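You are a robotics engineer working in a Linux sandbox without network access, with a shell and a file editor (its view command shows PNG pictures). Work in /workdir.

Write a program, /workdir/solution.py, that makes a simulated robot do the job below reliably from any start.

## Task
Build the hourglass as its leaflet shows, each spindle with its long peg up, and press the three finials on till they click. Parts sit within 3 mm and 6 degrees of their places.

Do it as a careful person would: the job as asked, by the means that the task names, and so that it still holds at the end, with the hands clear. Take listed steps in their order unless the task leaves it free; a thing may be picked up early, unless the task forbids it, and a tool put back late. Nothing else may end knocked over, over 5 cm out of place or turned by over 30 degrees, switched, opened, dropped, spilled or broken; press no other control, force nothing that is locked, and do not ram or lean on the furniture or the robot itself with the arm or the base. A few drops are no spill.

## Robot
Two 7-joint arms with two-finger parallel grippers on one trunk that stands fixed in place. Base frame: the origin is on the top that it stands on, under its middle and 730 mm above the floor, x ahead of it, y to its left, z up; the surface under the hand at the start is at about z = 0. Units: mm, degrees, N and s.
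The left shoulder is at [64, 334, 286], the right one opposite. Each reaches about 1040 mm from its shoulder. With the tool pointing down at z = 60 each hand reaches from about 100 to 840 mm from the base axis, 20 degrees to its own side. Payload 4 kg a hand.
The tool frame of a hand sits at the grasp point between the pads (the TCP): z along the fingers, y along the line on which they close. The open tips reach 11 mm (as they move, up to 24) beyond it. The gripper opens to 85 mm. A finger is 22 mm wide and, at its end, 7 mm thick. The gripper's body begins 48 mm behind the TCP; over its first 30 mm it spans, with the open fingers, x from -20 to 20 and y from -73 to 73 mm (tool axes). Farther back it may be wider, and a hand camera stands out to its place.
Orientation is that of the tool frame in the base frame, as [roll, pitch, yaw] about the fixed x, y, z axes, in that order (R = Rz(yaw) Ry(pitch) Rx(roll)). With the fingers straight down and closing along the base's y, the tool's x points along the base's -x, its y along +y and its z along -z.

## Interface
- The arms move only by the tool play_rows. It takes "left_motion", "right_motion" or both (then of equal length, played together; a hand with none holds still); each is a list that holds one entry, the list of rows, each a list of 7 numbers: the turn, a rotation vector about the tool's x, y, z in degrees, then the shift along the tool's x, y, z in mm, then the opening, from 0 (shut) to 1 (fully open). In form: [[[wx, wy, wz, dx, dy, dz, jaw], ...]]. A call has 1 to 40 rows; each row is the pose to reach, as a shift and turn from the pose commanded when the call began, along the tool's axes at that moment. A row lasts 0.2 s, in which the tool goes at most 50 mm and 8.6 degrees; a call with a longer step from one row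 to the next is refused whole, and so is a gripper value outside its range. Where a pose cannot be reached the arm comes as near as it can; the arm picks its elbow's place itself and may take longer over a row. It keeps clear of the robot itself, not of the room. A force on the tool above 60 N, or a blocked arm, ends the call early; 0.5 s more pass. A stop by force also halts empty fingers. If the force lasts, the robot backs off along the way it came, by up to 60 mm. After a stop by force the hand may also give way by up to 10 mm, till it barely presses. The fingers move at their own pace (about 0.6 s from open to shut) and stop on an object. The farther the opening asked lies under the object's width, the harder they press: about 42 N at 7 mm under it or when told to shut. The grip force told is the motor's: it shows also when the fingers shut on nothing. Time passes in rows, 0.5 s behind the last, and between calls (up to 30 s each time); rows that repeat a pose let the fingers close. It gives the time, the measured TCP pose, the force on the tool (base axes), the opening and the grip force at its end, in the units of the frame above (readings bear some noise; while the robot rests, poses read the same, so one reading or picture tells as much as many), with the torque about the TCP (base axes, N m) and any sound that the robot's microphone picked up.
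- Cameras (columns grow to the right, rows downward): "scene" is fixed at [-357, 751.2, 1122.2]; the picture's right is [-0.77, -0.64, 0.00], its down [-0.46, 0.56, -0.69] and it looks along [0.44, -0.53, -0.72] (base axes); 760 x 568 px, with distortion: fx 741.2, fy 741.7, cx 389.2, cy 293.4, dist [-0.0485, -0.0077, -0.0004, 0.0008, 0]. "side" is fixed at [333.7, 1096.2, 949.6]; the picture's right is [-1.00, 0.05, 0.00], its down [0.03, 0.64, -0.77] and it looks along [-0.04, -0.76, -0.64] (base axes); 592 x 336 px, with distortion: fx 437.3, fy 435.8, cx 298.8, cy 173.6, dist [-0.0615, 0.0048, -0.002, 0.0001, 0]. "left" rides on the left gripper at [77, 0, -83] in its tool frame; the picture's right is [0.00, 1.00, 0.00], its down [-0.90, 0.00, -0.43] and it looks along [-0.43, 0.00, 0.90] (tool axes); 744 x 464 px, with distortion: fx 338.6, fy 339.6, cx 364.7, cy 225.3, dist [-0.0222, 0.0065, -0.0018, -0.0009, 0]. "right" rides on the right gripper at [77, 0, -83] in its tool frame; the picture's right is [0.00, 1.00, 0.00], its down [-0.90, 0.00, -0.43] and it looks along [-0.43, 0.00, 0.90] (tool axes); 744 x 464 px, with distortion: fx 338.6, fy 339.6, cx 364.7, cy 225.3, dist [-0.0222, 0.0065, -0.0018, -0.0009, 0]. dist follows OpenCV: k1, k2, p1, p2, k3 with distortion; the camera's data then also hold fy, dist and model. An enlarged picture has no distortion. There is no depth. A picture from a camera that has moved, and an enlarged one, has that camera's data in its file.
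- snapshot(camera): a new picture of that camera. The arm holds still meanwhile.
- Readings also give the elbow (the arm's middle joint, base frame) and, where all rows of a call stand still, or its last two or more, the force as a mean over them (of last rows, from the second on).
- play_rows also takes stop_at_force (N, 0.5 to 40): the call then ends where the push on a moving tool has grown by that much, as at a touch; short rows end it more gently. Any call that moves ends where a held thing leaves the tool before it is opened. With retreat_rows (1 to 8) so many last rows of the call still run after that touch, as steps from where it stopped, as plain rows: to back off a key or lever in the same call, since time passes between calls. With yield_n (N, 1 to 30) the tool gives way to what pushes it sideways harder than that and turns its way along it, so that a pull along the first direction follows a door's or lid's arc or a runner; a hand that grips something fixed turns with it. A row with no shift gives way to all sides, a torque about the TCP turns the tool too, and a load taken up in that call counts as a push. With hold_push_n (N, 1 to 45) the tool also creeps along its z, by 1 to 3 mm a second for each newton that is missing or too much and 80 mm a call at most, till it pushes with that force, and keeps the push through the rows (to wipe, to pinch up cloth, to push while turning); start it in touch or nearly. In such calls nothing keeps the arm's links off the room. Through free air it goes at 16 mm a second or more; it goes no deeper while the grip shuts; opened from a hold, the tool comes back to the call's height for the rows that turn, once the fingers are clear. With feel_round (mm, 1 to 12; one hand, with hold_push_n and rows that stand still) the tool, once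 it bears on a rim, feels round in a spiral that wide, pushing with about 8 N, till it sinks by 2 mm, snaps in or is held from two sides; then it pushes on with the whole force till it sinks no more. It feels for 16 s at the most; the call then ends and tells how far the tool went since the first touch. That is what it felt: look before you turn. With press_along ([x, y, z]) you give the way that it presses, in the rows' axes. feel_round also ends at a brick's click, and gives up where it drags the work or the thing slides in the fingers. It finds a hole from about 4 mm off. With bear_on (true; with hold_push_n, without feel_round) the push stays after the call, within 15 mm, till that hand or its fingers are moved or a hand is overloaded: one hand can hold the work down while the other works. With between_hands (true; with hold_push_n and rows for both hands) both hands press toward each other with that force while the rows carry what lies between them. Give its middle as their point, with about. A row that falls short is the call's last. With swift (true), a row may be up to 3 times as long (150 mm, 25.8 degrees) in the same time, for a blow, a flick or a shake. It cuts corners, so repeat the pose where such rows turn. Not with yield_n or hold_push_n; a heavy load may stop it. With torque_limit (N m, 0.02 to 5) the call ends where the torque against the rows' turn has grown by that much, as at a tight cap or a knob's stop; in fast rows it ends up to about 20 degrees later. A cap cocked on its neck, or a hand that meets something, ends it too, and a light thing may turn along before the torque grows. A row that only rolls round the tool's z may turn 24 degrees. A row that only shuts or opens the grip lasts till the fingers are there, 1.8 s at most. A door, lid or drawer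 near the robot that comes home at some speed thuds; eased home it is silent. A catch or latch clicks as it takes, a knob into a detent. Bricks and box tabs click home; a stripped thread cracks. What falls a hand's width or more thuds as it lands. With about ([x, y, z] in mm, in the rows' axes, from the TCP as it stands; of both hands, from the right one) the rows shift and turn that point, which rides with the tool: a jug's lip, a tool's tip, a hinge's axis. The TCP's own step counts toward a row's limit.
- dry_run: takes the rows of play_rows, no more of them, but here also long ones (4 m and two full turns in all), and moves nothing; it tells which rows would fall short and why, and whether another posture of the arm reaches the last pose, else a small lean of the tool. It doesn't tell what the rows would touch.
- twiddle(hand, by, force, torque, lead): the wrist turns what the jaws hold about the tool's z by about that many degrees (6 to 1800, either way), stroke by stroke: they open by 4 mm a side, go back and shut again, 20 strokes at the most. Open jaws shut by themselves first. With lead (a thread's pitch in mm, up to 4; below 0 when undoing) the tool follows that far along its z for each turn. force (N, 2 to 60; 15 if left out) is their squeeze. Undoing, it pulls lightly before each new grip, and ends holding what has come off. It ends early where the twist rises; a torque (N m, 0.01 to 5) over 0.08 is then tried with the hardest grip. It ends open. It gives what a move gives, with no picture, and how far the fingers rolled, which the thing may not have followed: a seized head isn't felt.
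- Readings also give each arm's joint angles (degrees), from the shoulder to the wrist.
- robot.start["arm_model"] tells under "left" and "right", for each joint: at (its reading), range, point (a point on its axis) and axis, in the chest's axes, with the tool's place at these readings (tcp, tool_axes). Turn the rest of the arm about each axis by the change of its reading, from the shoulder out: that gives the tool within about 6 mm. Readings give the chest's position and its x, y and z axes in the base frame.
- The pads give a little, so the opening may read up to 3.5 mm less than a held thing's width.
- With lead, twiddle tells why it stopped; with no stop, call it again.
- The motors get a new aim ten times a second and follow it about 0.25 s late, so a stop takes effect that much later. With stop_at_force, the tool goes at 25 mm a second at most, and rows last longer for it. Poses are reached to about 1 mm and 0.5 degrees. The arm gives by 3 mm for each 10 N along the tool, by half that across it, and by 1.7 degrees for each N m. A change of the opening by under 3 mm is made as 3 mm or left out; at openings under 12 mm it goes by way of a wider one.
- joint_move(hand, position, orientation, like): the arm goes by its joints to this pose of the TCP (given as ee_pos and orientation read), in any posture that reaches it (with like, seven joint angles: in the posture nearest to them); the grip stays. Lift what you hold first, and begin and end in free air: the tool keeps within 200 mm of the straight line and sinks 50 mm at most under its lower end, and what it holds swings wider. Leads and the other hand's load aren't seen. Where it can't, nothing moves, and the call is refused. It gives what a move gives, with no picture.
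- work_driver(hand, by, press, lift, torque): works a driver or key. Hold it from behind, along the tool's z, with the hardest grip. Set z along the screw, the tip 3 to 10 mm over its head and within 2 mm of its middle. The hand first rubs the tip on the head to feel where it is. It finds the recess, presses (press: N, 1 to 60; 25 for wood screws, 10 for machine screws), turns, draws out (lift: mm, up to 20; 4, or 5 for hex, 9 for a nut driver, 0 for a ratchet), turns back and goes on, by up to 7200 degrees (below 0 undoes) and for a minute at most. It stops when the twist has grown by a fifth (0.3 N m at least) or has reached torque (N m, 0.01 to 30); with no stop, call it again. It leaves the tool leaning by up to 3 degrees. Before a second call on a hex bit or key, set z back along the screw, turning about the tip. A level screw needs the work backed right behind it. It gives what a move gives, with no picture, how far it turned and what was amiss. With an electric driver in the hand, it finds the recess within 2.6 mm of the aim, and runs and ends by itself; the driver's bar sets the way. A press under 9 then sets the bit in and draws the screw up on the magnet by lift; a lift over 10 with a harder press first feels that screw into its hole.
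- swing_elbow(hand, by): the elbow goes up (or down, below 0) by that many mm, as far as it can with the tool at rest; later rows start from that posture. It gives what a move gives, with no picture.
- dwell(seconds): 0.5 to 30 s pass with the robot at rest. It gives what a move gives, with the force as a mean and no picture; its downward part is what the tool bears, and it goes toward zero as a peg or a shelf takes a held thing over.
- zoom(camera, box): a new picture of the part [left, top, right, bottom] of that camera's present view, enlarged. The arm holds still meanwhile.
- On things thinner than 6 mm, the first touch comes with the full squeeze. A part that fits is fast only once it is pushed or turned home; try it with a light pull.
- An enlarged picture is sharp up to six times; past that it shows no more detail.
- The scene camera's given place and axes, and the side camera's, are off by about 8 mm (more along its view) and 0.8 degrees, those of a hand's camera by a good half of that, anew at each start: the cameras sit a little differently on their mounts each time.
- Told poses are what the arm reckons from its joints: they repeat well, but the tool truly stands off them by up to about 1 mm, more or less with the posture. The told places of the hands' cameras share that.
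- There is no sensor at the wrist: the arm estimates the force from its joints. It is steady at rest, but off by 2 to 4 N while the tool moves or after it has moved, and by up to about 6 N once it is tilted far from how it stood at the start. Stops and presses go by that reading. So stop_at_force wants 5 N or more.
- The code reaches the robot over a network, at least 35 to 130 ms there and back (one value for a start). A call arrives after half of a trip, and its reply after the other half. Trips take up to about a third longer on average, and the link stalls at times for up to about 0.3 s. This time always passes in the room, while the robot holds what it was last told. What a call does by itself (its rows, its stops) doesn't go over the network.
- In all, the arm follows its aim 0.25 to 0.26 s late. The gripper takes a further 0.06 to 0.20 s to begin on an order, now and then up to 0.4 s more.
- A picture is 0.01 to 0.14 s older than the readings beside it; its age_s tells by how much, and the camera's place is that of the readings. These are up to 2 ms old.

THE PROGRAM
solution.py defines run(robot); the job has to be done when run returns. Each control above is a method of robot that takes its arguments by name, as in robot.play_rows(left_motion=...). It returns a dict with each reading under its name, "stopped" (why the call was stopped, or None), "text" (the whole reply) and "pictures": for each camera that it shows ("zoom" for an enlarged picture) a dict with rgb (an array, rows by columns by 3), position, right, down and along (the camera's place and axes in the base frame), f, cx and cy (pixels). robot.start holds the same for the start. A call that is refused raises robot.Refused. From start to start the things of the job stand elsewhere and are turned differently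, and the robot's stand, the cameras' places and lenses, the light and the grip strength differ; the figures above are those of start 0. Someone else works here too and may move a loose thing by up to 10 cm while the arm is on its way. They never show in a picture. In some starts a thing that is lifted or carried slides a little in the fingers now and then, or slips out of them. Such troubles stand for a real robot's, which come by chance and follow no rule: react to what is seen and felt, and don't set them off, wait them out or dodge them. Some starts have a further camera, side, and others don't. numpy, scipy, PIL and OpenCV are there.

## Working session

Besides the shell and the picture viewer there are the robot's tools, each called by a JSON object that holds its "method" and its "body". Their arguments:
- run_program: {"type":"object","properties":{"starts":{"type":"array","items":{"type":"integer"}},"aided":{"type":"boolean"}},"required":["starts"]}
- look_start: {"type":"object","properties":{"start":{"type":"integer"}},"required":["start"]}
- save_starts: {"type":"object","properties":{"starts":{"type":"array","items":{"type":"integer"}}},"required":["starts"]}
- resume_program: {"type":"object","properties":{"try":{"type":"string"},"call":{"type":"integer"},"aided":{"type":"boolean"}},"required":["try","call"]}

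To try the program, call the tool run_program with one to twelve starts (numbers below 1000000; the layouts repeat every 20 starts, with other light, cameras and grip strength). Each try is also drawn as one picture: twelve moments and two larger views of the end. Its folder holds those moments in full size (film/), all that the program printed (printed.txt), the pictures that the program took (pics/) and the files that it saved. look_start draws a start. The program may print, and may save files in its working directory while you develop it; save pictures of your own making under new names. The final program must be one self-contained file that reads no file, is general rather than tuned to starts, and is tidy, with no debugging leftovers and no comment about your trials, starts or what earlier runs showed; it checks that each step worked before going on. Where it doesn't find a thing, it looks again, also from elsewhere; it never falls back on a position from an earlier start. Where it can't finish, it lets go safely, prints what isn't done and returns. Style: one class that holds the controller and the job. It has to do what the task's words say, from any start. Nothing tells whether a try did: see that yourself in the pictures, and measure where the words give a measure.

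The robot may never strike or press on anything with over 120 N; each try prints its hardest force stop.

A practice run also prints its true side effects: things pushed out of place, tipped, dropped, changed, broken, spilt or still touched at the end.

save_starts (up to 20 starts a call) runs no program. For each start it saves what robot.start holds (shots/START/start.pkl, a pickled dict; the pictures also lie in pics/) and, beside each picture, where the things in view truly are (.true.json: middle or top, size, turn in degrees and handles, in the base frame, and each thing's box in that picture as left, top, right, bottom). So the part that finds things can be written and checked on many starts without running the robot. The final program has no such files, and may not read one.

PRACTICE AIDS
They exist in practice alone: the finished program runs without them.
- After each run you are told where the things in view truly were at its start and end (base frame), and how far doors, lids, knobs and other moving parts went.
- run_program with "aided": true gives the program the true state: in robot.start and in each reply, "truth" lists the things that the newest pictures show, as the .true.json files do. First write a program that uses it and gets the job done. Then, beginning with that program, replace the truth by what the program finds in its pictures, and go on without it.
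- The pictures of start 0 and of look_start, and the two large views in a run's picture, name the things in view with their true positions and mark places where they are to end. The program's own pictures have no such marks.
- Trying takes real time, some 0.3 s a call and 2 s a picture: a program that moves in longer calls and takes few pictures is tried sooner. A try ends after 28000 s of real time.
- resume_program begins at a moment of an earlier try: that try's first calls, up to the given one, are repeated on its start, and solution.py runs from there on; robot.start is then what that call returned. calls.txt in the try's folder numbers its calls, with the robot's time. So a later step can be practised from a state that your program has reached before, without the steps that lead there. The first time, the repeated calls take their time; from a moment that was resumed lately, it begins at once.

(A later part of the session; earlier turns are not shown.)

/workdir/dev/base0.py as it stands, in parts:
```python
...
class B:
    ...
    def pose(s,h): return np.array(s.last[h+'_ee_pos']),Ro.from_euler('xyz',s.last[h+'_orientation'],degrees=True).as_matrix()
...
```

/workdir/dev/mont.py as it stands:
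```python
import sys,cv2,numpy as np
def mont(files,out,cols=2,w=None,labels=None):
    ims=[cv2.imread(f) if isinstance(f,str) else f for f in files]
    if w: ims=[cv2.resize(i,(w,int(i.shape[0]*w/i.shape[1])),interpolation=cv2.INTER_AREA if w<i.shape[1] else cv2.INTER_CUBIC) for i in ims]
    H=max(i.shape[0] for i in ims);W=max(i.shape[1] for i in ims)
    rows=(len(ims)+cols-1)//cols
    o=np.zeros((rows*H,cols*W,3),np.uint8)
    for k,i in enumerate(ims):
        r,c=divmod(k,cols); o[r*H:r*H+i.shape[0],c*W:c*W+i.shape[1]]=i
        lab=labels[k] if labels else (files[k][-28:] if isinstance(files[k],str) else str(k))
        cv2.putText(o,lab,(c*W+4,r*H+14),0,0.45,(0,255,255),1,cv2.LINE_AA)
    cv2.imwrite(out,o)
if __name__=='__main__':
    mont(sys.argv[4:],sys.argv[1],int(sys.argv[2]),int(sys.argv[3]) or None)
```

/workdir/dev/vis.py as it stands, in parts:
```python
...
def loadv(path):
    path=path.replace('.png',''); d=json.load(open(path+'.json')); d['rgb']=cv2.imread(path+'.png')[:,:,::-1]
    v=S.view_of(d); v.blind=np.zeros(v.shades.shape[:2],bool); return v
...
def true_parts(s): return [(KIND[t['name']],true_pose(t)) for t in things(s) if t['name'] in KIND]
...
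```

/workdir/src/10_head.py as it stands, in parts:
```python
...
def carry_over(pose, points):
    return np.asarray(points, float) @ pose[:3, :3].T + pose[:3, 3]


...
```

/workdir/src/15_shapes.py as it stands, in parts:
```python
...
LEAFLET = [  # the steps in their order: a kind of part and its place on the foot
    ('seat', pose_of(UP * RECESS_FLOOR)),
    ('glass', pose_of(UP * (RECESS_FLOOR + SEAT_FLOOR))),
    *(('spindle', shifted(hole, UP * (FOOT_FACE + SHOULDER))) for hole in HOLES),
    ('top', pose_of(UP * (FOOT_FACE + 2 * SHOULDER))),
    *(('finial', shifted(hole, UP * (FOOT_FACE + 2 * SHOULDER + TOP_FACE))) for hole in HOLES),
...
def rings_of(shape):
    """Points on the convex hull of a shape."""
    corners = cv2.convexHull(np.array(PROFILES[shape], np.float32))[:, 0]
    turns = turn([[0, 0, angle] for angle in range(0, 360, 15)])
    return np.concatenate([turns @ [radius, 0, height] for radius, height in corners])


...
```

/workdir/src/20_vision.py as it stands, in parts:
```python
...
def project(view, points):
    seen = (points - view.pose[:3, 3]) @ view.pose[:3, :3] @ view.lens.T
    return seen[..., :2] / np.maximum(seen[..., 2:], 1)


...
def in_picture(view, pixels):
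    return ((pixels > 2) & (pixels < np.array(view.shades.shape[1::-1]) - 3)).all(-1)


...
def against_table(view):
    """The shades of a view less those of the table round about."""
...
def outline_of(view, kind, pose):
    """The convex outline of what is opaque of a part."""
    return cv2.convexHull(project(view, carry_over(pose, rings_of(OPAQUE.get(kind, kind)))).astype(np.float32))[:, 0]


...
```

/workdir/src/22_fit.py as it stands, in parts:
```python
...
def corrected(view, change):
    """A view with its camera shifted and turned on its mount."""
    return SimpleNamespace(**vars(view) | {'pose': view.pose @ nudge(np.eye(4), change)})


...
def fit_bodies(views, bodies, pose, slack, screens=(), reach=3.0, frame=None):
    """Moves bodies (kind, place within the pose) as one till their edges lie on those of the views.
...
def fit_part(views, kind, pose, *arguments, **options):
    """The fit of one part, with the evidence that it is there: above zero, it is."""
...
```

```bash
cd /workdir; for s in 109 110 112 115; do echo $s; ls runs/034_start$s/pics | grep png | tr '\n' ' '; echo; done; cat dev/lay.py; ls shots | tr '\n' ' '
```

```text
109
000_left.png 000_right.png 000_scene.png 000_side.png 008_left.png 010_left.png 013_left.png 016_right.png 019_right.png 021_right.png 025_left.png 027_left.png 029_left.png 033_left.png 035_left.png 037_left.png 041_left.png 043_left.png 045_left.png 049_left.png 051_left.png 053_left.png 057_left.png 059_left.png 061_left.png 065_right.png 067_right.png 069_right.png 073_right.png 075_right.png 077_right.png 081_right.png 083_right.png 085_right.png 089_right.png 091_right.png 093_right.png 097_left.png 099_left.png 101_left.png 105_right.png 107_right.png 109_right.png 114_left.png 115_zoom.png 119_left.png 120_zoom.png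 123_left.png 124_zoom.png 128_left.png 129_zoom.png 134_right.png 135_zoom.png 139_right.png 140_zoom.png 146_right.png 147_zoom.png 150_right.png 151_zoom.png 155_right.png 166_zoom.png 167_zoom.png 173_zoom.png 178_right.png 189_zoom.png 190_zoom.png 196_zoom.png 202_right.png 216_zoom.png 232_zoom.png 233_zoom.png 240_zoom.png 245_left.png 257_zoom.png 270_zoom.png 271_zoom.png 278_zoom.png 282_left.png 295_zoom.png 305_zoom.png 306_zoom.png 312_zoom.png 317_right.png 328_zoom.png 329_zoom.png 336_zoom.png 339_right.png 350_zoom.png 351_zoom.png 362_right.png 373_zoom.png 374_zoom.png 382_zoom.png 386_zoom.png 397_left.png 413_zoom.png 414_zoom.png 422_zoom.png 429_zoom.png 
110
000_left.png 000_right.png 000_scene.png 000_side.png 008_left.png 010_left.png 012_left.png 020_right.png 022_right.png 024_right.png 028_right.png 030_right.png 032_right.png 038_left.png 040_left.png 042_left.png 046_left.png 048_left.png 050_left.png 054_left.png 056_left.png 058_left.png 062_right.png 064_right.png 066_right.png 071_right.png 073_right.png 076_right.png 079_right.png 081_right.png 084_right.png 087_right.png 090_right.png 092_right.png 096_right.png 098_right.png 100_right.png 104_left.png 105_zoom.png 108_left.png 109_zoom.png 113_left.png 114_zoom.png 118_left.png 119_zoom.png 124_right.png 125_zoom.png 128_right.png 129_zoom.png 133_right.png 134_zoom.png 137_right.png 138_zoom.png 142_right.png 143_zoom.png 146_right.png 147_zoom.png 151_right.png 152_zoom.png 155_right.png 156_zoom.png 161_right.png 162_zoom.png 169_right.png 170_zoom.png 177_right.png 178_zoom.png 186_right.png 187_zoom.png 197_left.png 207_zoom.png 208_zoom.png 215_zoom.png 219_left.png 230_zoom.png 231_zoom.png 238_zoom.png 243_left.png 255_zoom.png 264_zoom.png 265_zoom.png 272_zoom.png 275_left.png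 287_zoom.png 297_zoom.png 298_zoom.png 305_zoom.png 309_left.png 323_zoom.png 333_zoom.png 334_zoom.png 340_zoom.png 344_right.png 356_zoom.png 357_zoom.png 363_zoom.png 371_right.png 383_zoom.png 384_zoom.png 393_left.png 406_zoom.png 407_zoom.png 424_right.png 443_zoom.png 444_zoom.png 452_zoom.png 455_zoom.png 
112
000_left.png 000_right.png 000_scene.png 000_side.png 008_left.png 010_left.png 013_left.png 018_right.png 021_right.png 023_right.png 027_right.png 029_right.png 031_right.png 037_left.png 040_left.png 042_left.png 050_left.png 052_left.png 054_left.png 058_left.png 060_left.png 062_left.png 066_right.png 068_right.png 070_right.png 074_right.png 076_right.png 078_right.png 082_right.png 084_right.png 086_right.png 090_right.png 092_right.png 094_right.png 098_left.png 100_left.png 102_left.png 107_right.png 109_right.png 111_right.png 116_left.png 117_zoom.png 121_left.png 122_zoom.png 125_left.png 126_zoom.png 130_left.png 131_zoom.png 135_right.png 136_zoom.png 139_right.png 140_zoom.png 144_right.png 145_zoom.png 148_right.png 149_zoom.png 153_right.png 154_zoom.png 158_right.png 159_zoom.png 163_right.png 164_zoom.png 167_right.png 168_zoom.png 173_left.png 185_zoom.png 186_zoom.png 194_zoom.png 199_right.png 210_zoom.png 211_zoom.png 218_zoom.png 221_left.png 235_zoom.png 248_zoom.png 249_zoom.png 255_zoom.png 259_left.png 272_zoom.png 284_zoom.png 285_zoom.png 291_zoom.png 295_left.png 308_zoom.png 318_zoom.png 319_zoom.png 325_zoom.png 328_right.png 339_zoom.png 340_zoom.png 347_zoom.png 353_right.png 364_zoom.png 365_zoom.png 377_right.png 388_zoom.png 389_zoom.png 405_right.png 416_zoom.png 417_zoom.png 
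115
000_left.png 000_right.png 000_scene.png 000_side.png 009_left.png 011_left.png 013_left.png 019_right.png 021_right.png 023_right.png 028_left.png 030_left.png 033_left.png 036_left.png 039_left.png 041_left.png 045_left.png 047_left.png 049_left.png 053_right.png 055_right.png 057_right.png 061_right.png 063_right.png 065_right.png 070_left.png 072_left.png 075_left.png 080_right.png 082_right.png 084_right.png 088_right.png 090_right.png 092_right.png 096_right.png 098_right.png 100_right.png 104_left.png 106_left.png 108_left.png 112_right.png 114_right.png 116_right.png 121_left.png 122_zoom.png 126_left.png 127_zoom.png 130_left.png 131_zoom.png 135_left.png 136_zoom.png 141_right.png 142_zoom.png 146_right.png 147_zoom.png 150_right.png 151_zoom.png 155_right.png 156_zoom.png 160_left.png 177_right.png 179_right.png 181_right.png 184_right.png 188_right.png 195_left.png 208_zoom.png 209_zoom.png 215_zoom.png 222_left.png 236_right.png 238_right.png 240_right.png 244_left.png 256_zoom.png 274_left.png 276_left.png 278_left.png 282_left.png 285_left.png 292_right.png 304_zoom.png 316_zoom.png 317_zoom.png 324_zoom.png 330_right.png 342_zoom.png 353_zoom.png 354_zoom.png 365_zoom.png 366_zoom.png 373_zoom.png 380_right.png 391_zoom.png 404_zoom.png 405_zoom.png 411_zoom.png 424_left.png 435_zoom.png 436_zoom.png 443_zoom.png 448_left.png 460_zoom.png 461_zoom.png 469_zoom.png 472_zoom.png 482_left.png 493_zoom.png 494_zoom.png 507_right.png 517_zoom.png 518_zoom.png 
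import json,glob,numpy as np
def things(s):
    T={}
    for f in glob.glob(f'/workdir/shots/{s}/pics/*.true.json'):
        d=json.load(open(f))
        for t in (d if isinstance(d,list) else d['things']): T[t['name']+str(t['centre'])]=t
    return list(T.values())
0 1 10 11 115 12 13 14 15 16 17 18 19 2 3 4 46 5 53 6 7 8 9 
```

{"method": "save_starts", "body": {"starts": [109,110,111,112,113,114,115,116,117,118,119,120]}}

```text
shots/109: start.pkl, pics/000_scene.true.json, pics/000_right.true.json, pics/000_left.true.json, pics/000_side.true.json
shots/110: start.pkl, pics/000_scene.true.json, pics/000_right.true.json, pics/000_left.true.json, pics/000_side.true.json
shots/111: start.pkl, pics/000_scene.true.json, pics/000_right.true.json, pics/000_left.true.json, pics/000_side.true.json
shots/112: start.pkl, pics/000_scene.true.json, pics/000_right.true.json, pics/000_left.true.json, pics/000_side.true.json
shots/113: start.pkl, pics/000_scene.true.json, pics/000_right.true.json, pics/000_left.true.json, pics/000_side.true.json
shots/114: start.pkl, pics/000_scene.true.json, pics/000_right.true.json, pics/000_left.true.json, pics/000_side.true.json
shots/115: start.pkl, pics/000_scene.true.json, pics/000_right.true.json, pics/000_left.true.json, pics/000_side.true.json
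shots/116: start.pkl, pics/000_scene.true.json, pics/000_right.true.json, pics/000_left.true.json, pics/000_side.true.json
shots/117: start.pkl, pics/000_scene.true.json, pics/000_right.true.json, pics/000_left.true.json, pics/000_side.true.json
shots/118: start.pkl, pics/000_scene.true.json, pics/000_right.true.json, pics/000_left.true.json, pics/000_side.true.json
shots/119: start.pkl, pics/000_scene.true.json, pics/000_right.true.json, pics/000_left.true.json, pics/000_side.true.json
shots/120: start.pkl, pics/000_scene.true.json, pics/000_right.true.json, pics/000_left.true.json, pics/000_side.true.json
```

```bash
cd /workdir; cat > dev/t39.py <<'EOF'
from vis import *
import sys
def warmth(v,kind,pose):
    mask=cv2.fillConvexPoly(np.zeros(v.blind.shape,np.uint8),S.outline_of(v,kind,pose).astype(np.int32),1)>0
    return np.median(S.against_table(v)[mask],0) if mask.any() else np.zeros(3)
for s in map(int,sys.argv[1:]):
    r=f'runs/034_start{s}'
    foot=next(p for k,p in true_parts(s) if k=='foot')
    fs=[f for f in sorted(glob.glob(r+'/pics/*.png')) if int(os.path.basename(f)[:3])>150]
    print(s,foot[:3,3])
    n=0
    for f in fs:
        v=loadv(f); v.fingers=[]; v.slack=S.CAMERA_SLACK
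        gl=foot@S.LEAFLET[1][1]
        if not S.in_picture(v,S.project(v,S.carry_over(gl,S.rings_of('sand')))).all(): continue
        best=None
        for reach in (8,):
            fit=S.fit_bodies([v],[('foot',np.eye(4))],foot,(.3,.3,.1,.1,.1,1),[],reach)
            v2=S.corrected(v,fit.correction); fit2=S.fit_bodies([v2],[('foot',np.eye(4))],fit.pose,(.3,.3,.1,.1,.1,1),[],3)
            v2=S.corrected(v2,fit2.correction); v2.slack=S.CAMERA_SLACK/1000
        F=fit2.pose; gl=F@S.LEAFLET[1][1]
        g=S.fit_part([v2],'glass',gl,(.5,.5,3,2,2,1e-3),[('foot',F),('seat',F@S.LEAFLET[0][1])],2)
        print('  ',os.path.basename(f),f'foot {fit2.share:.2f} glass {g.share:.2f} n {g.count}',warmth(v2,'glass',gl),f'dist {np.linalg.norm(v.pose[:3,3]-gl[:3,3]):.0f} f {v.lens[0,0]:.0f}')
        n+=1
        if n>(30 if s==115 else 9): break
EOF
export OMP_NUM_THREADS=1; PYTHONPATH=dev timeout 550 python dev/t39.py 109 110 112 113 114 115 > /tmp/a.txt 2>&1 & PYTHONPATH=dev timeout 550 python dev/t39.py 116 117 118 119 120 > /tmp/b.txt 2>&1; wait; cat /tmp/a.txt /tmp/b.txt
```

```text
Traceback (most recent call last):
  File "/workdir/dev/t39.py", line 1, in <module>
    from vis import *
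  File "/workdir/dev/vis.py", line 2, in <module>
    import pickle,time,json,cv2,numpy as np
ModuleNotFoundError: No module named 'cv2'
Traceback (most recent call last):
  File "/workdir/dev/t39.py", line 1, in <module>
    from vis import *
  File "/workdir/dev/vis.py", line 2, in <module>
    import pickle,time,json,cv2,numpy as np
ModuleNotFoundError: No module named 'cv2'
```

```bash
cd /workdir; export OMP_NUM_THREADS=1; timeout 550 python dev/t39.py 109 110 112 113 114 115 > /tmp/a.txt 2>&1 & timeout 550 python dev/t39.py 116 117 118 119 120 > /tmp/b.txt 2>&1; wait; cat /tmp/a.txt /tmp/b.txt
```

```text
109 [ 241. -299.    0.]
   151_zoom.png foot 0.83 glass 0.26 n 411 [ 0.48  0.15 -0.23] dist 270 f 694
   166_zoom.png foot 0.73 glass 0.30 n 277 [ 0.54 -0.11 -0.2 ] dist 167 f 871
   167_zoom.png foot 0.77 glass 0.34 n 300 [ 0.63 -0.08 -0.36] dist 167 f 540
   173_zoom.png foot 0.74 glass 0.27 n 376 [0.16 0.1  0.05] dist 212 f 740
   189_zoom.png foot 0.56 glass 0.23 n 582 [-0.01  0.02  0.11] dist 219 f 364
   190_zoom.png foot 0.64 glass 0.29 n 370 [-0.25  0.01  0.26] dist 219 f 760
   196_zoom.png foot 0.55 glass 0.62 n 621 [-0.22  0.03  0.45] dist 255 f 422
   202_right.png foot 0.54 glass 0.55 n 382 [-0.55  0.    0.24] dist 259 f 339
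   232_zoom.png foot 0.45 glass 0.34 n 654 [ 0.15 -0.06 -0.09] dist 302 f 547
   233_zoom.png foot 0.58 glass 0.44 n 380 [ 0.   -0.07  0.1 ] dist 302 f 1045
110 [ 243. -263.    0.]
   197_left.png foot 0.58 glass 0.31 n 294 [ 0.55  0.09 -0.12] dist 258 f 339
   207_zoom.png foot 0.68 glass 0.36 n 337 [ 0.32 -0.07 -0.22] dist 156 f 857
   208_zoom.png foot 0.69 glass 0.42 n 283 [ 0.55 -0.07 -0.47] dist 156 f 541
   215_zoom.png foot 0.74 glass 0.41 n 379 [ 0.38  0.05 -0.22] dist 197 f 691
   230_zoom.png foot 0.56 glass 0.31 n 597 [-0.02 -0.01  0.13] dist 219 f 362
   231_zoom.png foot 0.61 glass 0.38 n 376 [-0.26 -0.02  0.19] dist 219 f 758
   238_zoom.png foot 0.57 glass 0.66 n 617 [-0.47  0.    0.35] dist 252 f 416
   255_zoom.png foot 0.64 glass 0.74 n 540 [-0.47  0.05  0.37] dist 276 f 334
   264_zoom.png foot 0.48 glass 0.35 n 644 [ 0.27 -0.1   0.55] dist 304 f 556
   265_zoom.png foot 0.54 glass 0.46 n 396 [ 0.02 -0.11  0.45] dist 304 f 1041
112 [ 228. -325.    0.]
   153_right.png foot 0.68 glass 0.16 n 391 [ 0.36  0.12 -0.19] dist 210 f 339
   154_zoom.png foot 0.78 glass 0.19 n 390 [ 0.35  0.1  -0.14] dist 210 f 551
   158_right.png foot 0.65 glass 0.16 n 621 [ 0.41  0.13 -0.23] dist 268 f 339
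   159_zoom.png foot 0.78 glass 0.19 n 518 [ 0.41  0.11 -0.22] dist 268 f 677
   163_right.png foot 0.68 glass 0.17 n 491 [ 0.39  0.12 -0.34] dist 210 f 339
   164_zoom.png foot 0.75 glass 0.20 n 448 [ 0.38  0.1  -0.26] dist 210 f 547
   167_right.png foot 0.70 glass 0.18 n 530 [ 0.46  0.13 -0.31] dist 269 f 339
   168_zoom.png foot 0.71 glass 0.20 n 531 [ 0.45  0.11 -0.23] dist 269 f 694
   185_zoom.png foot 0.70 glass 0.28 n 287 [ 0.47 -0.08 -0.2 ] dist 156 f 848
   186_zoom.png foot 0.72 glass 0.30 n 277 [ 0.57 -0.07 -0.23] dist 156 f 537
113 [ 354. -126.    0.]
   151_zoom.png foot 0.70 glass 0.17 n 532 [ 0.34  0.17 -0.03] dist 268 f 691
   160_right.png foot 0.62 glass 0.20 n 628 [ 0.61  0.13 -0.19] dist 447 f 339
   169_right.png foot 0.58 glass 0.18 n 634 [ 0.63  0.14 -0.28] dist 449 f 339
   205_zoom.png foot 0.80 glass 0.35 n 298 [ 0.45 -0.07 -0.29] dist 148 f 949
   212_zoom.png foot 0.83 glass 0.29 n 362 [0.3  0.09 0.03] dist 182 f 639
   228_zoom.png foot 0.48 glass 0.21 n 531 [-0.22  0.01  0.4 ] dist 256 f 581
   229_zoom.png foot 0.55 glass 0.23 n 528 [-0.2   0.    0.28] dist 256 f 823
   235_zoom.png foot 0.60 glass 0.62 n 531 [-0.2   0.02  0.44] dist 297 f 642
   252_zoom.png foot 0.57 glass 0.71 n 526 [-0.36  0.02 -0.01] dist 273 f 334
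   261_zoom.png foot 0.40 glass 0.29 n 637 [ 0.09 -0.05 -0.03] dist 303 f 549
114 [ 395. -559.    0.]
   154_zoom.png foot 0.78 glass 0.38 n 353 [0.25 0.1  0.01] dist 198 f 694
   169_zoom.png foot 0.29 glass 0.23 n 531 [-0.17 -0.01  0.28] dist 258 f 595
   170_zoom.png foot 0.34 glass 0.24 n 488 [-0.16 -0.01  0.26] dist 258 f 828
   176_zoom.png foot 0.47 glass 0.50 n 532 [-0.2  -0.01  0.38] dist 299 f 648
   195_zoom.png foot 0.28 glass 0.31 n 513 [ 0.3  -0.09  0.08] dist 699 f 334
   204_zoom.png foot 0.49 glass 0.38 n 652 [0.   0.   0.32] dist 303 f 552
   205_zoom.png foot 0.56 glass 0.46 n 375 [-0.23 -0.01  0.33] dist 303 f 1041
   211_zoom.png foot 0.53 glass 0.45 n 596 [ 0.29 -0.08  0.41] dist 327 f 664
   236_zoom.png foot 0.37 glass 0.34 n 661 [ 0.4  -0.14  0.17] dist 303 f 554
   237_zoom.png foot 0.44 glass 0.44 n 385 [ 0.32 -0.14  0.22] dist 303 f 1049
115 [493.  -1.   0.]
   208_zoom.png foot 0.69 glass 0.34 n 295 [ 0.37 -0.04 -0.07] dist 152 f 893
   209_zoom.png foot 0.45 glass 0.40 n 272 [ 0.53 -0.04 -0.31] dist 152 f 548
   215_zoom.png foot 0.74 glass 0.31 n 395 [ 0.41  0.13 -0.01] dist 191 f 667
   236_right.png foot 0.68 glass 0.33 n 448 [0.52 0.07 0.13] dist 482 f 339
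   238_right.png foot 0.40 glass 0.37 n 522 [ 0.59  0.06 -0.03] dist 456 f 339
   240_right.png foot 0.51 glass 0.32 n 660 [0.54 0.07 0.05] dist 446 f 339
   274_left.png foot 0.76 glass 0.32 n 631 [ 0.49  0.09 -0.12] dist 489 f 339
   276_left.png foot 0.76 glass 0.32 n 601 [0.39 0.08 0.01] dist 466 f 339
   278_left.png foot 0.76 glass 0.29 n 600 [0.38 0.08 0.04] dist 476 f 339
   282_left.png foot 0.61 glass 0.31 n 471 [ 0.56  0.08 -0.22] dist 383 f 339
   317_zoom.png foot 0.72 glass 0.28 n 531 [ 0.42  0.07 -0.07] dist 266 f 808
   354_zoom.png foot 0.73 glass 0.26 n 532 [ 0.18  0.07 -0.  ] dist 265 f 820
   365_zoom.png foot 0.38 glass 0.32 n 656 [ 0.46 -0.06  0.13] dist 299 f 502
   366_zoom.png foot 0.41 glass 0.35 n 383 [ 0.12 -0.08  0.17] dist 299 f 1042
   373_zoom.png foot 0.40 glass 0.26 n 626 [ 0.44 -0.08  0.18] dist 321 f 631
   404_zoom.png foot 0.39 glass 0.33 n 653 [ 0.43 -0.11  0.01] dist 302 f 540
   405_zoom.png foot 0.40 glass 0.37 n 396 [ 0.35 -0.11  0.14] dist 302 f 1040
   411_zoom.png foot 0.36 glass 0.26 n 626 [ 0.37 -0.06  0.12] dist 328 f 664
   436_zoom.png foot 0.35 glass 0.26 n 531 [ 0.39 -0.01 -0.14] dist 317 f 652
   443_zoom.png foot 0.28 glass 0.21 n 588 [0.17 0.14 0.32] dist 347 f 446
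   448_left.png foot 0.39 glass 0.33 n 327 [ 0.08  0.03 -0.83] dist 267 f 339
   461_zoom.png foot 0.33 glass 0.28 n 611 [0.29 0.1  0.12] dist 318 f 561
   469_zoom.png foot 0.34 glass 0.29 n 626 [ 0.44  0.08 -0.24] dist 354 f 717
   472_zoom.png foot 0.35 glass 0.27 n 611 [ 0.48  0.09 -0.11] dist 353 f 650
   494_zoom.png foot 0.28 glass 0.29 n 610 [0.26 0.14 0.09] dist 314 f 591
   518_zoom.png foot 0.29 glass 0.25 n 611 [ 0.45  0.14 -0.5 ] dist 318 f 561
116 [ 340. -161.    0.]
   164_zoom.png foot 0.67 glass 0.37 n 338 [ 0.4  -0.05 -0.06] dist 154 f 853
   165_zoom.png foot 0.65 glass 0.41 n 297 [ 0.55 -0.05 -0.2 ] dist 154 f 538
   172_zoom.png foot 0.76 glass 0.37 n 374 [0.31 0.13 0.06] dist 197 f 692
   195_zoom.png foot 0.56 glass 0.27 n 607 [-0.16  0.04 -0.03] dist 219 f 364
   196_zoom.png foot 0.65 glass 0.34 n 380 [-0.27  0.    0.05] dist 219 f 758
   202_zoom.png foot 0.57 glass 0.55 n 619 [-0.52  0.04  0.22] dist 255 f 424
   220_zoom.png foot 0.52 glass 0.58 n 399 [-0.42  0.06  0.02] dist 300 f 334
   230_zoom.png foot 0.51 glass 0.32 n 654 [ 0.12 -0.05  0.08] dist 304 f 551
   231_zoom.png foot 0.58 glass 0.42 n 387 [ 0.07 -0.07  0.17] dist 304 f 1047
   237_zoom.png foot 0.56 glass 0.55 n 623 [ 0.19 -0.02  0.15] dist 329 f 661
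117 [ 263. -122.    0.]
   152_right.png foot 0.73 glass 0.15 n 532 [0.25 0.11 0.03] dist 269 f 339
   153_zoom.png foot 0.81 glass 0.18 n 533 [0.24 0.1  0.03] dist 270 f 685
   176_right.png foot 0.73 glass 0.19 n 597 [ 0.35  0.07 -0.06] dist 467 f 339
   178_right.png foot 0.74 glass 0.22 n 601 [ 0.37  0.06 -0.07] dist 463 f 339
   180_right.png foot 0.72 glass 0.20 n 532 [ 0.39  0.07 -0.11] dist 454 f 339
   183_right.png foot 0.60 glass 0.22 n 419 [ 0.47  0.12 -0.11] dist 282 f 339
   187_right.png foot 0.68 glass 0.23 n 611 [0.08 0.2  0.18] dist 357 f 339
   190_right.png foot 0.59 glass 0.19 n 568 [ 0.47  0.13 -0.23] dist 418 f 339
   192_right.png foot 0.61 glass 0.19 n 571 [ 0.46  0.13 -0.22] dist 411 f 339
   194_right.png foot 0.60 glass 0.19 n 634 [ 0.48  0.12 -0.24] dist 400 f 339
118 [424. -44.   0.]
   164_zoom.png foot 0.72 glass 0.27 n 310 [ 0.41 -0.05 -0.13] dist 157 f 858
   165_zoom.png foot 0.70 glass 0.33 n 283 [ 0.47 -0.05 -0.17] dist 157 f 539
   171_zoom.png foot 0.76 glass 0.28 n 365 [0.1  0.17 0.1 ] dist 198 f 700
   186_zoom.png foot 0.56 glass 0.19 n 615 [-0.04  0.02 -0.11] dist 219 f 364
   187_zoom.png foot 0.66 glass 0.25 n 394 [-0.16  0.    0.01] dist 219 f 758
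   194_zoom.png foot 0.55 glass 0.56 n 619 [-0.47  0.01  0.24] dist 255 f 422
   198_left.png foot 0.53 glass 0.59 n 379 [-0.53 -0.    0.3 ] dist 279 f 339
   212_zoom.png foot 0.50 glass 0.61 n 477 [-0.52 -0.02  0.2 ] dist 231 f 334
   223_zoom.png foot 0.27 glass 0.28 n 645 [ 0.36 -0.11  0.02] dist 302 f 545
   224_zoom.png foot 0.29 glass 0.27 n 397 [ 0.29 -0.12  0.21] dist 302 f 1040
119 [417. -46.   0.]
   155_right.png foot 0.68 glass 0.20 n 631 [ 0.52  0.12 -0.34] dist 318 f 339
   164_right.png foot 0.67 glass 0.24 n 614 [ 0.55  0.15 -0.39] dist 361 f 339
   179_zoom.png foot 0.72 glass 0.36 n 339 [ 0.48 -0.05 -0.09] dist 156 f 858
   180_zoom.png foot 0.71 glass 0.38 n 284 [ 0.54 -0.05 -0.15] dist 156 f 541
   186_zoom.png foot 0.80 glass 0.30 n 367 [0.14 0.14 0.14] dist 198 f 694
   190_right.png foot 0.67 glass 0.36 n 595 [-0.07  0.06  0.35] dist 488 f 339
   203_zoom.png foot 0.60 glass 0.21 n 587 [-0.11  0.02 -0.13] dist 220 f 369
   204_zoom.png foot 0.67 glass 0.25 n 365 [-0.28  0.01  0.02] dist 220 f 761
   210_zoom.png foot 0.60 glass 0.51 n 621 [-0.5   0.01  0.12] dist 256 f 427
   230_zoom.png foot 0.57 glass 0.68 n 547 [-0.69 -0.03  0.01] dist 224 f 334
120 [ 153. -100.    0.]
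   167_zoom.png foot 0.61 glass 0.32 n 324 [ 0.29 -0.06 -0.33] dist 154 f 893
   168_zoom.png foot 0.69 glass 0.39 n 279 [ 0.57 -0.06 -0.64] dist 153 f 547
   174_zoom.png foot 0.76 glass 0.31 n 382 [ 0.43  0.08 -0.28] dist 193 f 673
   190_zoom.png foot 0.59 glass 0.24 n 597 [-0.14  0.04 -0.01] dist 218 f 363
   191_zoom.png foot 0.65 glass 0.28 n 372 [-0.31  0.02  0.03] dist 218 f 765
   197_zoom.png foot 0.59 glass 0.58 n 620 [-0.51  0.03  0.22] dist 255 f 421
   225_zoom.png foot 0.54 glass 0.40 n 649 [ 0.14 -0.09 -0.21] dist 301 f 549
   226_zoom.png foot 0.59 glass 0.48 n 395 [ 0.02 -0.1  -0.09] dist 301 f 1040
   232_zoom.png foot 0.62 glass 0.52 n 627 [-0.31 -0.08 -0.08] dist 327 f 664
   263_zoom.png foot 0.45 glass 0.40 n 648 [ 0.3  -0.05  0.15] dist 302 f 550
```

```bash
cd /workdir; python - <<'EOF'
s=open('dev/t39.py').read()
s=s.replace("return np.median(S.against_table(v)[mask],0) if mask.any() else np.zeros(3)","return np.median(v.shades[mask,0]) if mask.any() else np.nan")
s=s.replace("warmth(v2,'glass',gl),","f\"dw {warmth(v2,'glass',gl)-warmth(v2,'foot',F):.2f}\",")
s=s.replace("n>(30 if s==115 else 9)","n>(30 if s==115 else 16)")
open('dev/t39.py','w').write(s)
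EOF
export OMP_NUM_THREADS=1; timeout 550 python dev/t39.py 109 110 111 112 113 114 > /tmp/a.txt 2>&1 & timeout 550 python dev/t39.py 115 116 117 118 119 120 > /tmp/b.txt 2>&1; wait; cat /tmp/a.txt /tmp/b.txt | awk '{ if (NF<8) printf "\n%s: ",$1; else printf "%s g%s w%s | ", substr($1,1,5),$5,$9 }'
```

```text
109: 151_z g0.26 w0.01 | 166_z g0.30 w0.51 | 167_z g0.34 w0.48 | 173_z g0.27 w-0.00 | 189_z g0.23 w-0.47 | 190_z g0.29 w-0.63 | 196_z g0.62 w-0.60 | 202_r g0.55 w-1.08 | 232_z g0.34 w-0.14 | 233_z g0.44 w-0.13 | 240_z g0.55 w-0.10 | 257_z g0.59 w-0.71 | 270_z g0.40 w0.25 | 271_z g0.41 w0.25 | 278_z g0.62 w-0.30 | 295_z g0.68 w-0.64 | 305_z g0.31 w-0.09 | 
110: 197_l g0.31 w-0.01 | 207_z g0.36 w0.16 | 208_z g0.42 w0.24 | 215_z g0.41 w0.12 | 230_z g0.31 w-0.52 | 231_z g0.38 w-0.64 | 238_z g0.66 w-0.92 | 255_z g0.74 w-0.96 | 264_z g0.35 w-0.15 | 265_z g0.46 w-0.14 | 272_z g0.53 w-0.22 | 287_z g0.54 w-0.78 | 297_z g0.41 w0.11 | 298_z g0.40 w0.10 | 305_z g0.60 w-0.41 | 333_z g0.41 w0.22 | 334_z g0.53 w0.22 | 
111: 164_z g0.29 w0.29 | 165_z g0.37 w0.36 | 172_z g0.34 w0.14 | 188_z g0.23 w-0.53 | 189_z g0.31 w-0.57 | 196_z g0.62 w-0.52 | 224_z g0.43 w-0.26 | 225_z g0.47 w-0.26 | 233_z g0.59 w-0.04 | 277_l g0.56 w-0.83 | 279_l g0.57 w-0.82 | 281_l g0.53 w-0.80 | 326_z g0.40 w0.09 | 327_z g0.49 w0.08 | 335_z g0.58 w0.06 | 359_z g0.29 w-0.07 | 376_z g0.30 w0.06 | 
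112: 153_r g0.16 w-0.03 | 154_z g0.19 w-0.03 | 158_r g0.16 w0.01 | 159_z g0.19 w0.01 | 163_r g0.17 w-0.01 | 164_z g0.20 w-0.01 | 167_r g0.18 w0.01 | 168_z g0.20 w0.00 | 185_z g0.28 w0.34 | 186_z g0.30 w0.37 | 194_z g0.28 w-0.02 | 210_z g0.23 w-0.27 | 211_z g0.23 w-0.29 | 218_z g0.52 w-0.34 | 235_z g0.61 w-0.75 | 248_z g0.27 w-0.07 | 249_z g0.29 w-0.06 | 
113: 151_z g0.17 w0.00 | 160_r g0.20 w0.05 | 169_r g0.18 w0.07 | 205_z g0.35 w0.34 | 212_z g0.29 w0.11 | 228_z g0.21 w-0.25 | 229_z g0.23 w-0.26 | 235_z g0.62 w-0.29 | 252_z g0.71 w-0.85 | 261_z g0.29 w-0.16 | 262_z g0.39 w-0.17 | 268_z g0.45 w-0.48 | 299_z g0.36 w0.11 | 300_z g0.44 w0.12 | 306_z g0.48 w-0.19 | 322_z g0.70 w-0.84 | 332_z g0.30 w-0.26 | 
114: 154_z g0.38 w0.10 | 169_z g0.23 w-0.17 | 170_z g0.24 w-0.18 | 176_z g0.50 w-0.24 | 195_z g0.31 w-0.06 | 204_z g0.38 w-0.41 | 205_z g0.46 w-0.41 | 211_z g0.45 w-0.10 | 236_z g0.34 w0.10 | 237_z g0.44 w0.10 | 243_z g0.45 w-0.01 | 259_z g0.29 w-0.08 | 283_r g0.36 w-0.14 | 285_r g0.33 w-0.61 | 287_r g0.33 w-0.50 | 301_z g0.27 w0.03 | 302_z g0.29 w0.03 | 
115: 208_z g0.34 w0.20 | 209_z g0.40 w0.19 | 215_z g0.31 w0.24 | 236_r g0.33 w0.10 | 238_r g0.37 w0.22 | 240_r g0.32 w0.14 | 274_l g0.32 w0.23 | 276_l g0.32 w0.24 | 278_l g0.29 w0.24 | 282_l g0.31 w0.07 | 317_z g0.28 w0.21 | 354_z g0.26 w0.05 | 365_z g0.32 w0.03 | 366_z g0.35 w0.02 | 373_z g0.26 w0.02 | 404_z g0.33 w0.06 | 405_z g0.37 w0.06 | 411_z g0.26 w0.19 | 436_z g0.26 w0.27 | 443_z g0.21 w-0.04 | 448_l g0.33 w-0.32 | 461_z g0.28 w0.03 | 469_z g0.29 w0.16 | 472_z g0.27 w0.18 | 494_z g0.29 w-0.06 | 518_z g0.25 w0.15 | 
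116: 164_z g0.37 w0.19 | 165_z g0.41 w0.22 | 172_z g0.37 w0.13 | 195_z g0.27 w-0.65 | 196_z g0.34 w-0.73 | 202_z g0.55 w-0.92 | 220_z g0.58 w-0.88 | 230_z g0.32 w-0.06 | 231_z g0.42 w-0.02 | 237_z g0.55 w0.04 | 256_z g0.57 w-0.87 | 271_z g0.38 w0.04 | 272_z g0.44 w0.04 | 278_z g0.47 w0.02 | 295_z g0.58 w-0.90 | 305_z g0.36 w-0.07 | 306_z g0.39 w-0.07 | 
117: 152_r g0.15 w-0.04 | 153_z g0.18 w-0.04 | 176_r g0.19 w-0.01 | 178_r g0.22 w0.00 | 180_r g0.20 w0.01 | 183_r g0.22 w0.00 | 187_r g0.23 w-0.04 | 190_r g0.19 w-0.03 | 192_r g0.19 w-0.05 | 194_r g0.19 w-0.02 | 202_r g0.24 w0.00 | 205_r g0.29 w0.05 | 208_r g0.27 w0.06 | 210_r g0.26 w0.04 | 213_r g0.25 w0.05 | 215_r g0.24 w0.03 | 217_r g0.29 w0.04 | 
118: 164_z g0.27 w0.32 | 165_z g0.33 w0.17 | 171_z g0.28 w-0.00 | 186_z g0.19 w-0.49 | 187_z g0.25 w-0.61 | 194_z g0.56 w-0.83 | 198_l g0.59 w-1.03 | 212_z g0.61 w-0.58 | 223_z g0.28 w0.15 | 224_z g0.27 w0.16 | 230_z g0.51 w-0.02 | 260_z g0.41 w0.17 | 261_z g0.48 w0.17 | 267_z g0.59 w0.01 | 271_l g0.44 w-0.92 | 288_z g0.47 w-0.01 | 297_z g0.37 w-0.10 | 
119: 155_r g0.20 w0.05 | 164_r g0.24 w0.06 | 179_z g0.36 w0.38 | 180_z g0.38 w0.34 | 186_z g0.30 w0.05 | 190_r g0.36 w-0.53 | 203_z g0.21 w-0.58 | 204_z g0.25 w-0.63 | 210_z g0.51 w-0.86 | 230_z g0.68 w-1.01 | 243_z g0.36 w-0.52 | 244_z g0.44 w-0.49 | 250_z g0.51 w-0.37 | 270_z g0.24 w0.04 | 283_z g0.30 w-0.03 | 284_z g0.40 w-0.03 | 290_z g0.46 w-0.04 | 
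120: 167_z g0.32 w0.11 | 168_z g0.39 w0.19 | 174_z g0.31 w0.07 | 190_z g0.24 w-0.66 | 191_z g0.28 w-0.79 | 197_z g0.58 w-0.96 | 225_z g0.40 w-0.03 | 226_z g0.48 w-0.02 | 232_z g0.52 w-0.50 | 263_z g0.40 w-0.06 | 264_z g0.45 w-0.06 | 270_z g0.53 w-0.05 | 294_z g0.45 w-0.08 | 295_z g0.46 w-0.08 | 302_z g0.62 w-0.14 | 306_r g0.54 w-0.91 | 319_z g0.43 w-0.44 | 
```

```bash
cd /workdir; python - <<'EOF'
s=open('dev/t39.py').read()
s=s.replace("return np.median(v.shades[mask,0]) if mask.any() else np.nan","return np.quantile(v.shades[mask,0],.3 if kind=='glass' else .6) if mask.any() else np.nan")
s=s.replace("n>(30 if s==115 else 16)","n>(30 if s==115 else 11)")
open('dev/t39.py','w').write(s)
EOF
export OMP_NUM_THREADS=1; timeout 550 python dev/t39.py 109 110 111 112 113 114 > /tmp/a.txt 2>&1 & timeout 550 python dev/t39.py 115 116 117 118 119 120 > /tmp/b.txt 2>&1; wait; cat /tmp/a.txt /tmp/b.txt | awk '{ if (NF<8) printf "\n%s: ",$1; else printf "%s g%s w%s | ", substr($1,1,5),$5,$9 }'
```

```text
109: 151_z g0.26 w-0.06 | 166_z g0.30 w0.24 | 167_z g0.34 w0.22 | 173_z g0.27 w-0.13 | 189_z g0.23 w-0.67 | 190_z g0.29 w-0.81 | 196_z g0.62 w-0.67 | 202_r g0.55 w-1.15 | 232_z g0.34 w-0.98 | 233_z g0.44 w-1.01 | 240_z g0.55 w-0.83 | 257_z g0.59 w-0.85 | 
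110: 197_l g0.31 w-0.14 | 207_z g0.36 w-0.04 | 208_z g0.42 w0.07 | 215_z g0.41 w0.01 | 230_z g0.31 w-1.02 | 231_z g0.38 w-0.99 | 238_z g0.66 w-0.99 | 255_z g0.74 w-1.05 | 264_z g0.35 w-0.52 | 265_z g0.46 w-0.50 | 272_z g0.53 w-0.75 | 287_z g0.54 w-0.90 | 
111: 164_z g0.29 w0.06 | 165_z g0.37 w0.16 | 172_z g0.34 w0.02 | 188_z g0.23 w-0.75 | 189_z g0.31 w-0.74 | 196_z g0.62 w-0.65 | 224_z g0.43 w-0.63 | 225_z g0.47 w-0.65 | 233_z g0.59 w-0.58 | 277_l g0.56 w-0.93 | 279_l g0.57 w-0.91 | 281_l g0.53 w-0.93 | 
112: 153_r g0.16 w-0.09 | 154_z g0.19 w-0.10 | 158_r g0.16 w-0.03 | 159_z g0.19 w-0.04 | 163_r g0.17 w-0.05 | 164_z g0.20 w-0.06 | 167_r g0.18 w-0.04 | 168_z g0.20 w-0.04 | 185_z g0.28 w0.12 | 186_z g0.30 w0.08 | 194_z g0.28 w-0.16 | 210_z g0.23 w-0.34 | 
113: 151_z g0.17 w-0.09 | 160_r g0.20 w-0.31 | 169_r g0.18 w0.02 | 205_z g0.35 w0.12 | 212_z g0.29 w-0.00 | 228_z g0.21 w-0.31 | 229_z g0.23 w-0.36 | 235_z g0.62 w-0.44 | 252_z g0.71 w-0.97 | 261_z g0.29 w-0.87 | 262_z g0.39 w-0.89 | 268_z g0.45 w-0.79 | 
114: 154_z g0.38 w-0.02 | 169_z g0.23 w-0.37 | 170_z g0.24 w-0.39 | 176_z g0.50 w-0.41 | 195_z g0.31 w-0.14 | 204_z g0.38 w-0.76 | 205_z g0.46 w-0.77 | 211_z g0.45 w-0.75 | 236_z g0.34 w-0.39 | 237_z g0.44 w-0.38 | 243_z g0.45 w-0.58 | 259_z g0.29 w-0.15 | 
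115: 208_z g0.34 w0.03 | 209_z g0.40 w0.01 | 215_z g0.31 w0.02 | 236_r g0.33 w-0.04 | 238_r g0.37 w-0.01 | 240_r g0.32 w-0.01 | 274_l g0.32 w0.05 | 276_l g0.32 w0.00 | 278_l g0.29 w-0.01 | 282_l g0.31 w-0.01 | 317_z g0.28 w-0.02 | 354_z g0.26 w-0.03 | 365_z g0.32 w-0.04 | 366_z g0.35 w-0.04 | 373_z g0.26 w-0.04 | 404_z g0.33 w-0.02 | 405_z g0.37 w-0.02 | 411_z g0.26 w-0.08 | 436_z g0.26 w-0.04 | 443_z g0.21 w-0.10 | 448_l g0.33 w-0.42 | 461_z g0.28 w-0.04 | 469_z g0.29 w-0.07 | 472_z g0.27 w-0.07 | 494_z g0.29 w-0.13 | 518_z g0.25 w-0.01 | 
116: 164_z g0.37 w-0.03 | 165_z g0.41 w0.02 | 172_z g0.37 w-0.08 | 195_z g0.27 w-1.01 | 196_z g0.34 w-1.02 | 202_z g0.55 w-0.99 | 220_z g0.58 w-0.95 | 230_z g0.32 w-0.94 | 231_z g0.42 w-0.99 | 237_z g0.55 w-0.76 | 256_z g0.57 w-0.94 | 271_z g0.38 w-0.39 | 
117: 152_r g0.15 w-0.09 | 153_z g0.18 w-0.09 | 176_r g0.19 w-0.03 | 178_r g0.22 w-0.03 | 180_r g0.20 w-0.02 | 183_r g0.22 w-0.04 | 187_r g0.23 w-0.07 | 190_r g0.19 w-0.08 | 192_r g0.19 w-0.10 | 194_r g0.19 w-0.07 | 202_r g0.24 w-0.04 | 205_r g0.29 w-0.04 | 
118: 164_z g0.27 w-0.00 | 165_z g0.33 w-0.02 | 171_z g0.28 w-0.13 | 186_z g0.19 w-0.96 | 187_z g0.25 w-0.96 | 194_z g0.56 w-0.89 | 198_l g0.59 w-1.09 | 212_z g0.61 w-0.68 | 223_z g0.28 w-0.55 | 224_z g0.27 w-0.64 | 230_z g0.51 w-0.68 | 260_z g0.41 w-0.18 | 
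119: 155_r g0.20 w0.01 | 164_r g0.24 w0.01 | 179_z g0.36 w0.14 | 180_z g0.38 w0.12 | 186_z g0.30 w-0.08 | 190_r g0.36 w-0.59 | 203_z g0.21 w-0.98 | 204_z g0.25 w-0.97 | 210_z g0.51 w-0.93 | 230_z g0.68 w-1.15 | 243_z g0.36 w-0.94 | 244_z g0.44 w-0.96 | 
120: 167_z g0.32 w-0.02 | 168_z g0.39 w0.05 | 174_z g0.31 w-0.02 | 190_z g0.24 w-1.01 | 191_z g0.28 w-1.00 | 197_z g0.58 w-1.03 | 225_z g0.40 w-0.90 | 226_z g0.48 w-0.93 | 232_z g0.52 w-0.82 | 263_z g0.40 w-0.36 | 264_z g0.45 w-0.34 | 270_z g0.53 w-0.77 | 
```

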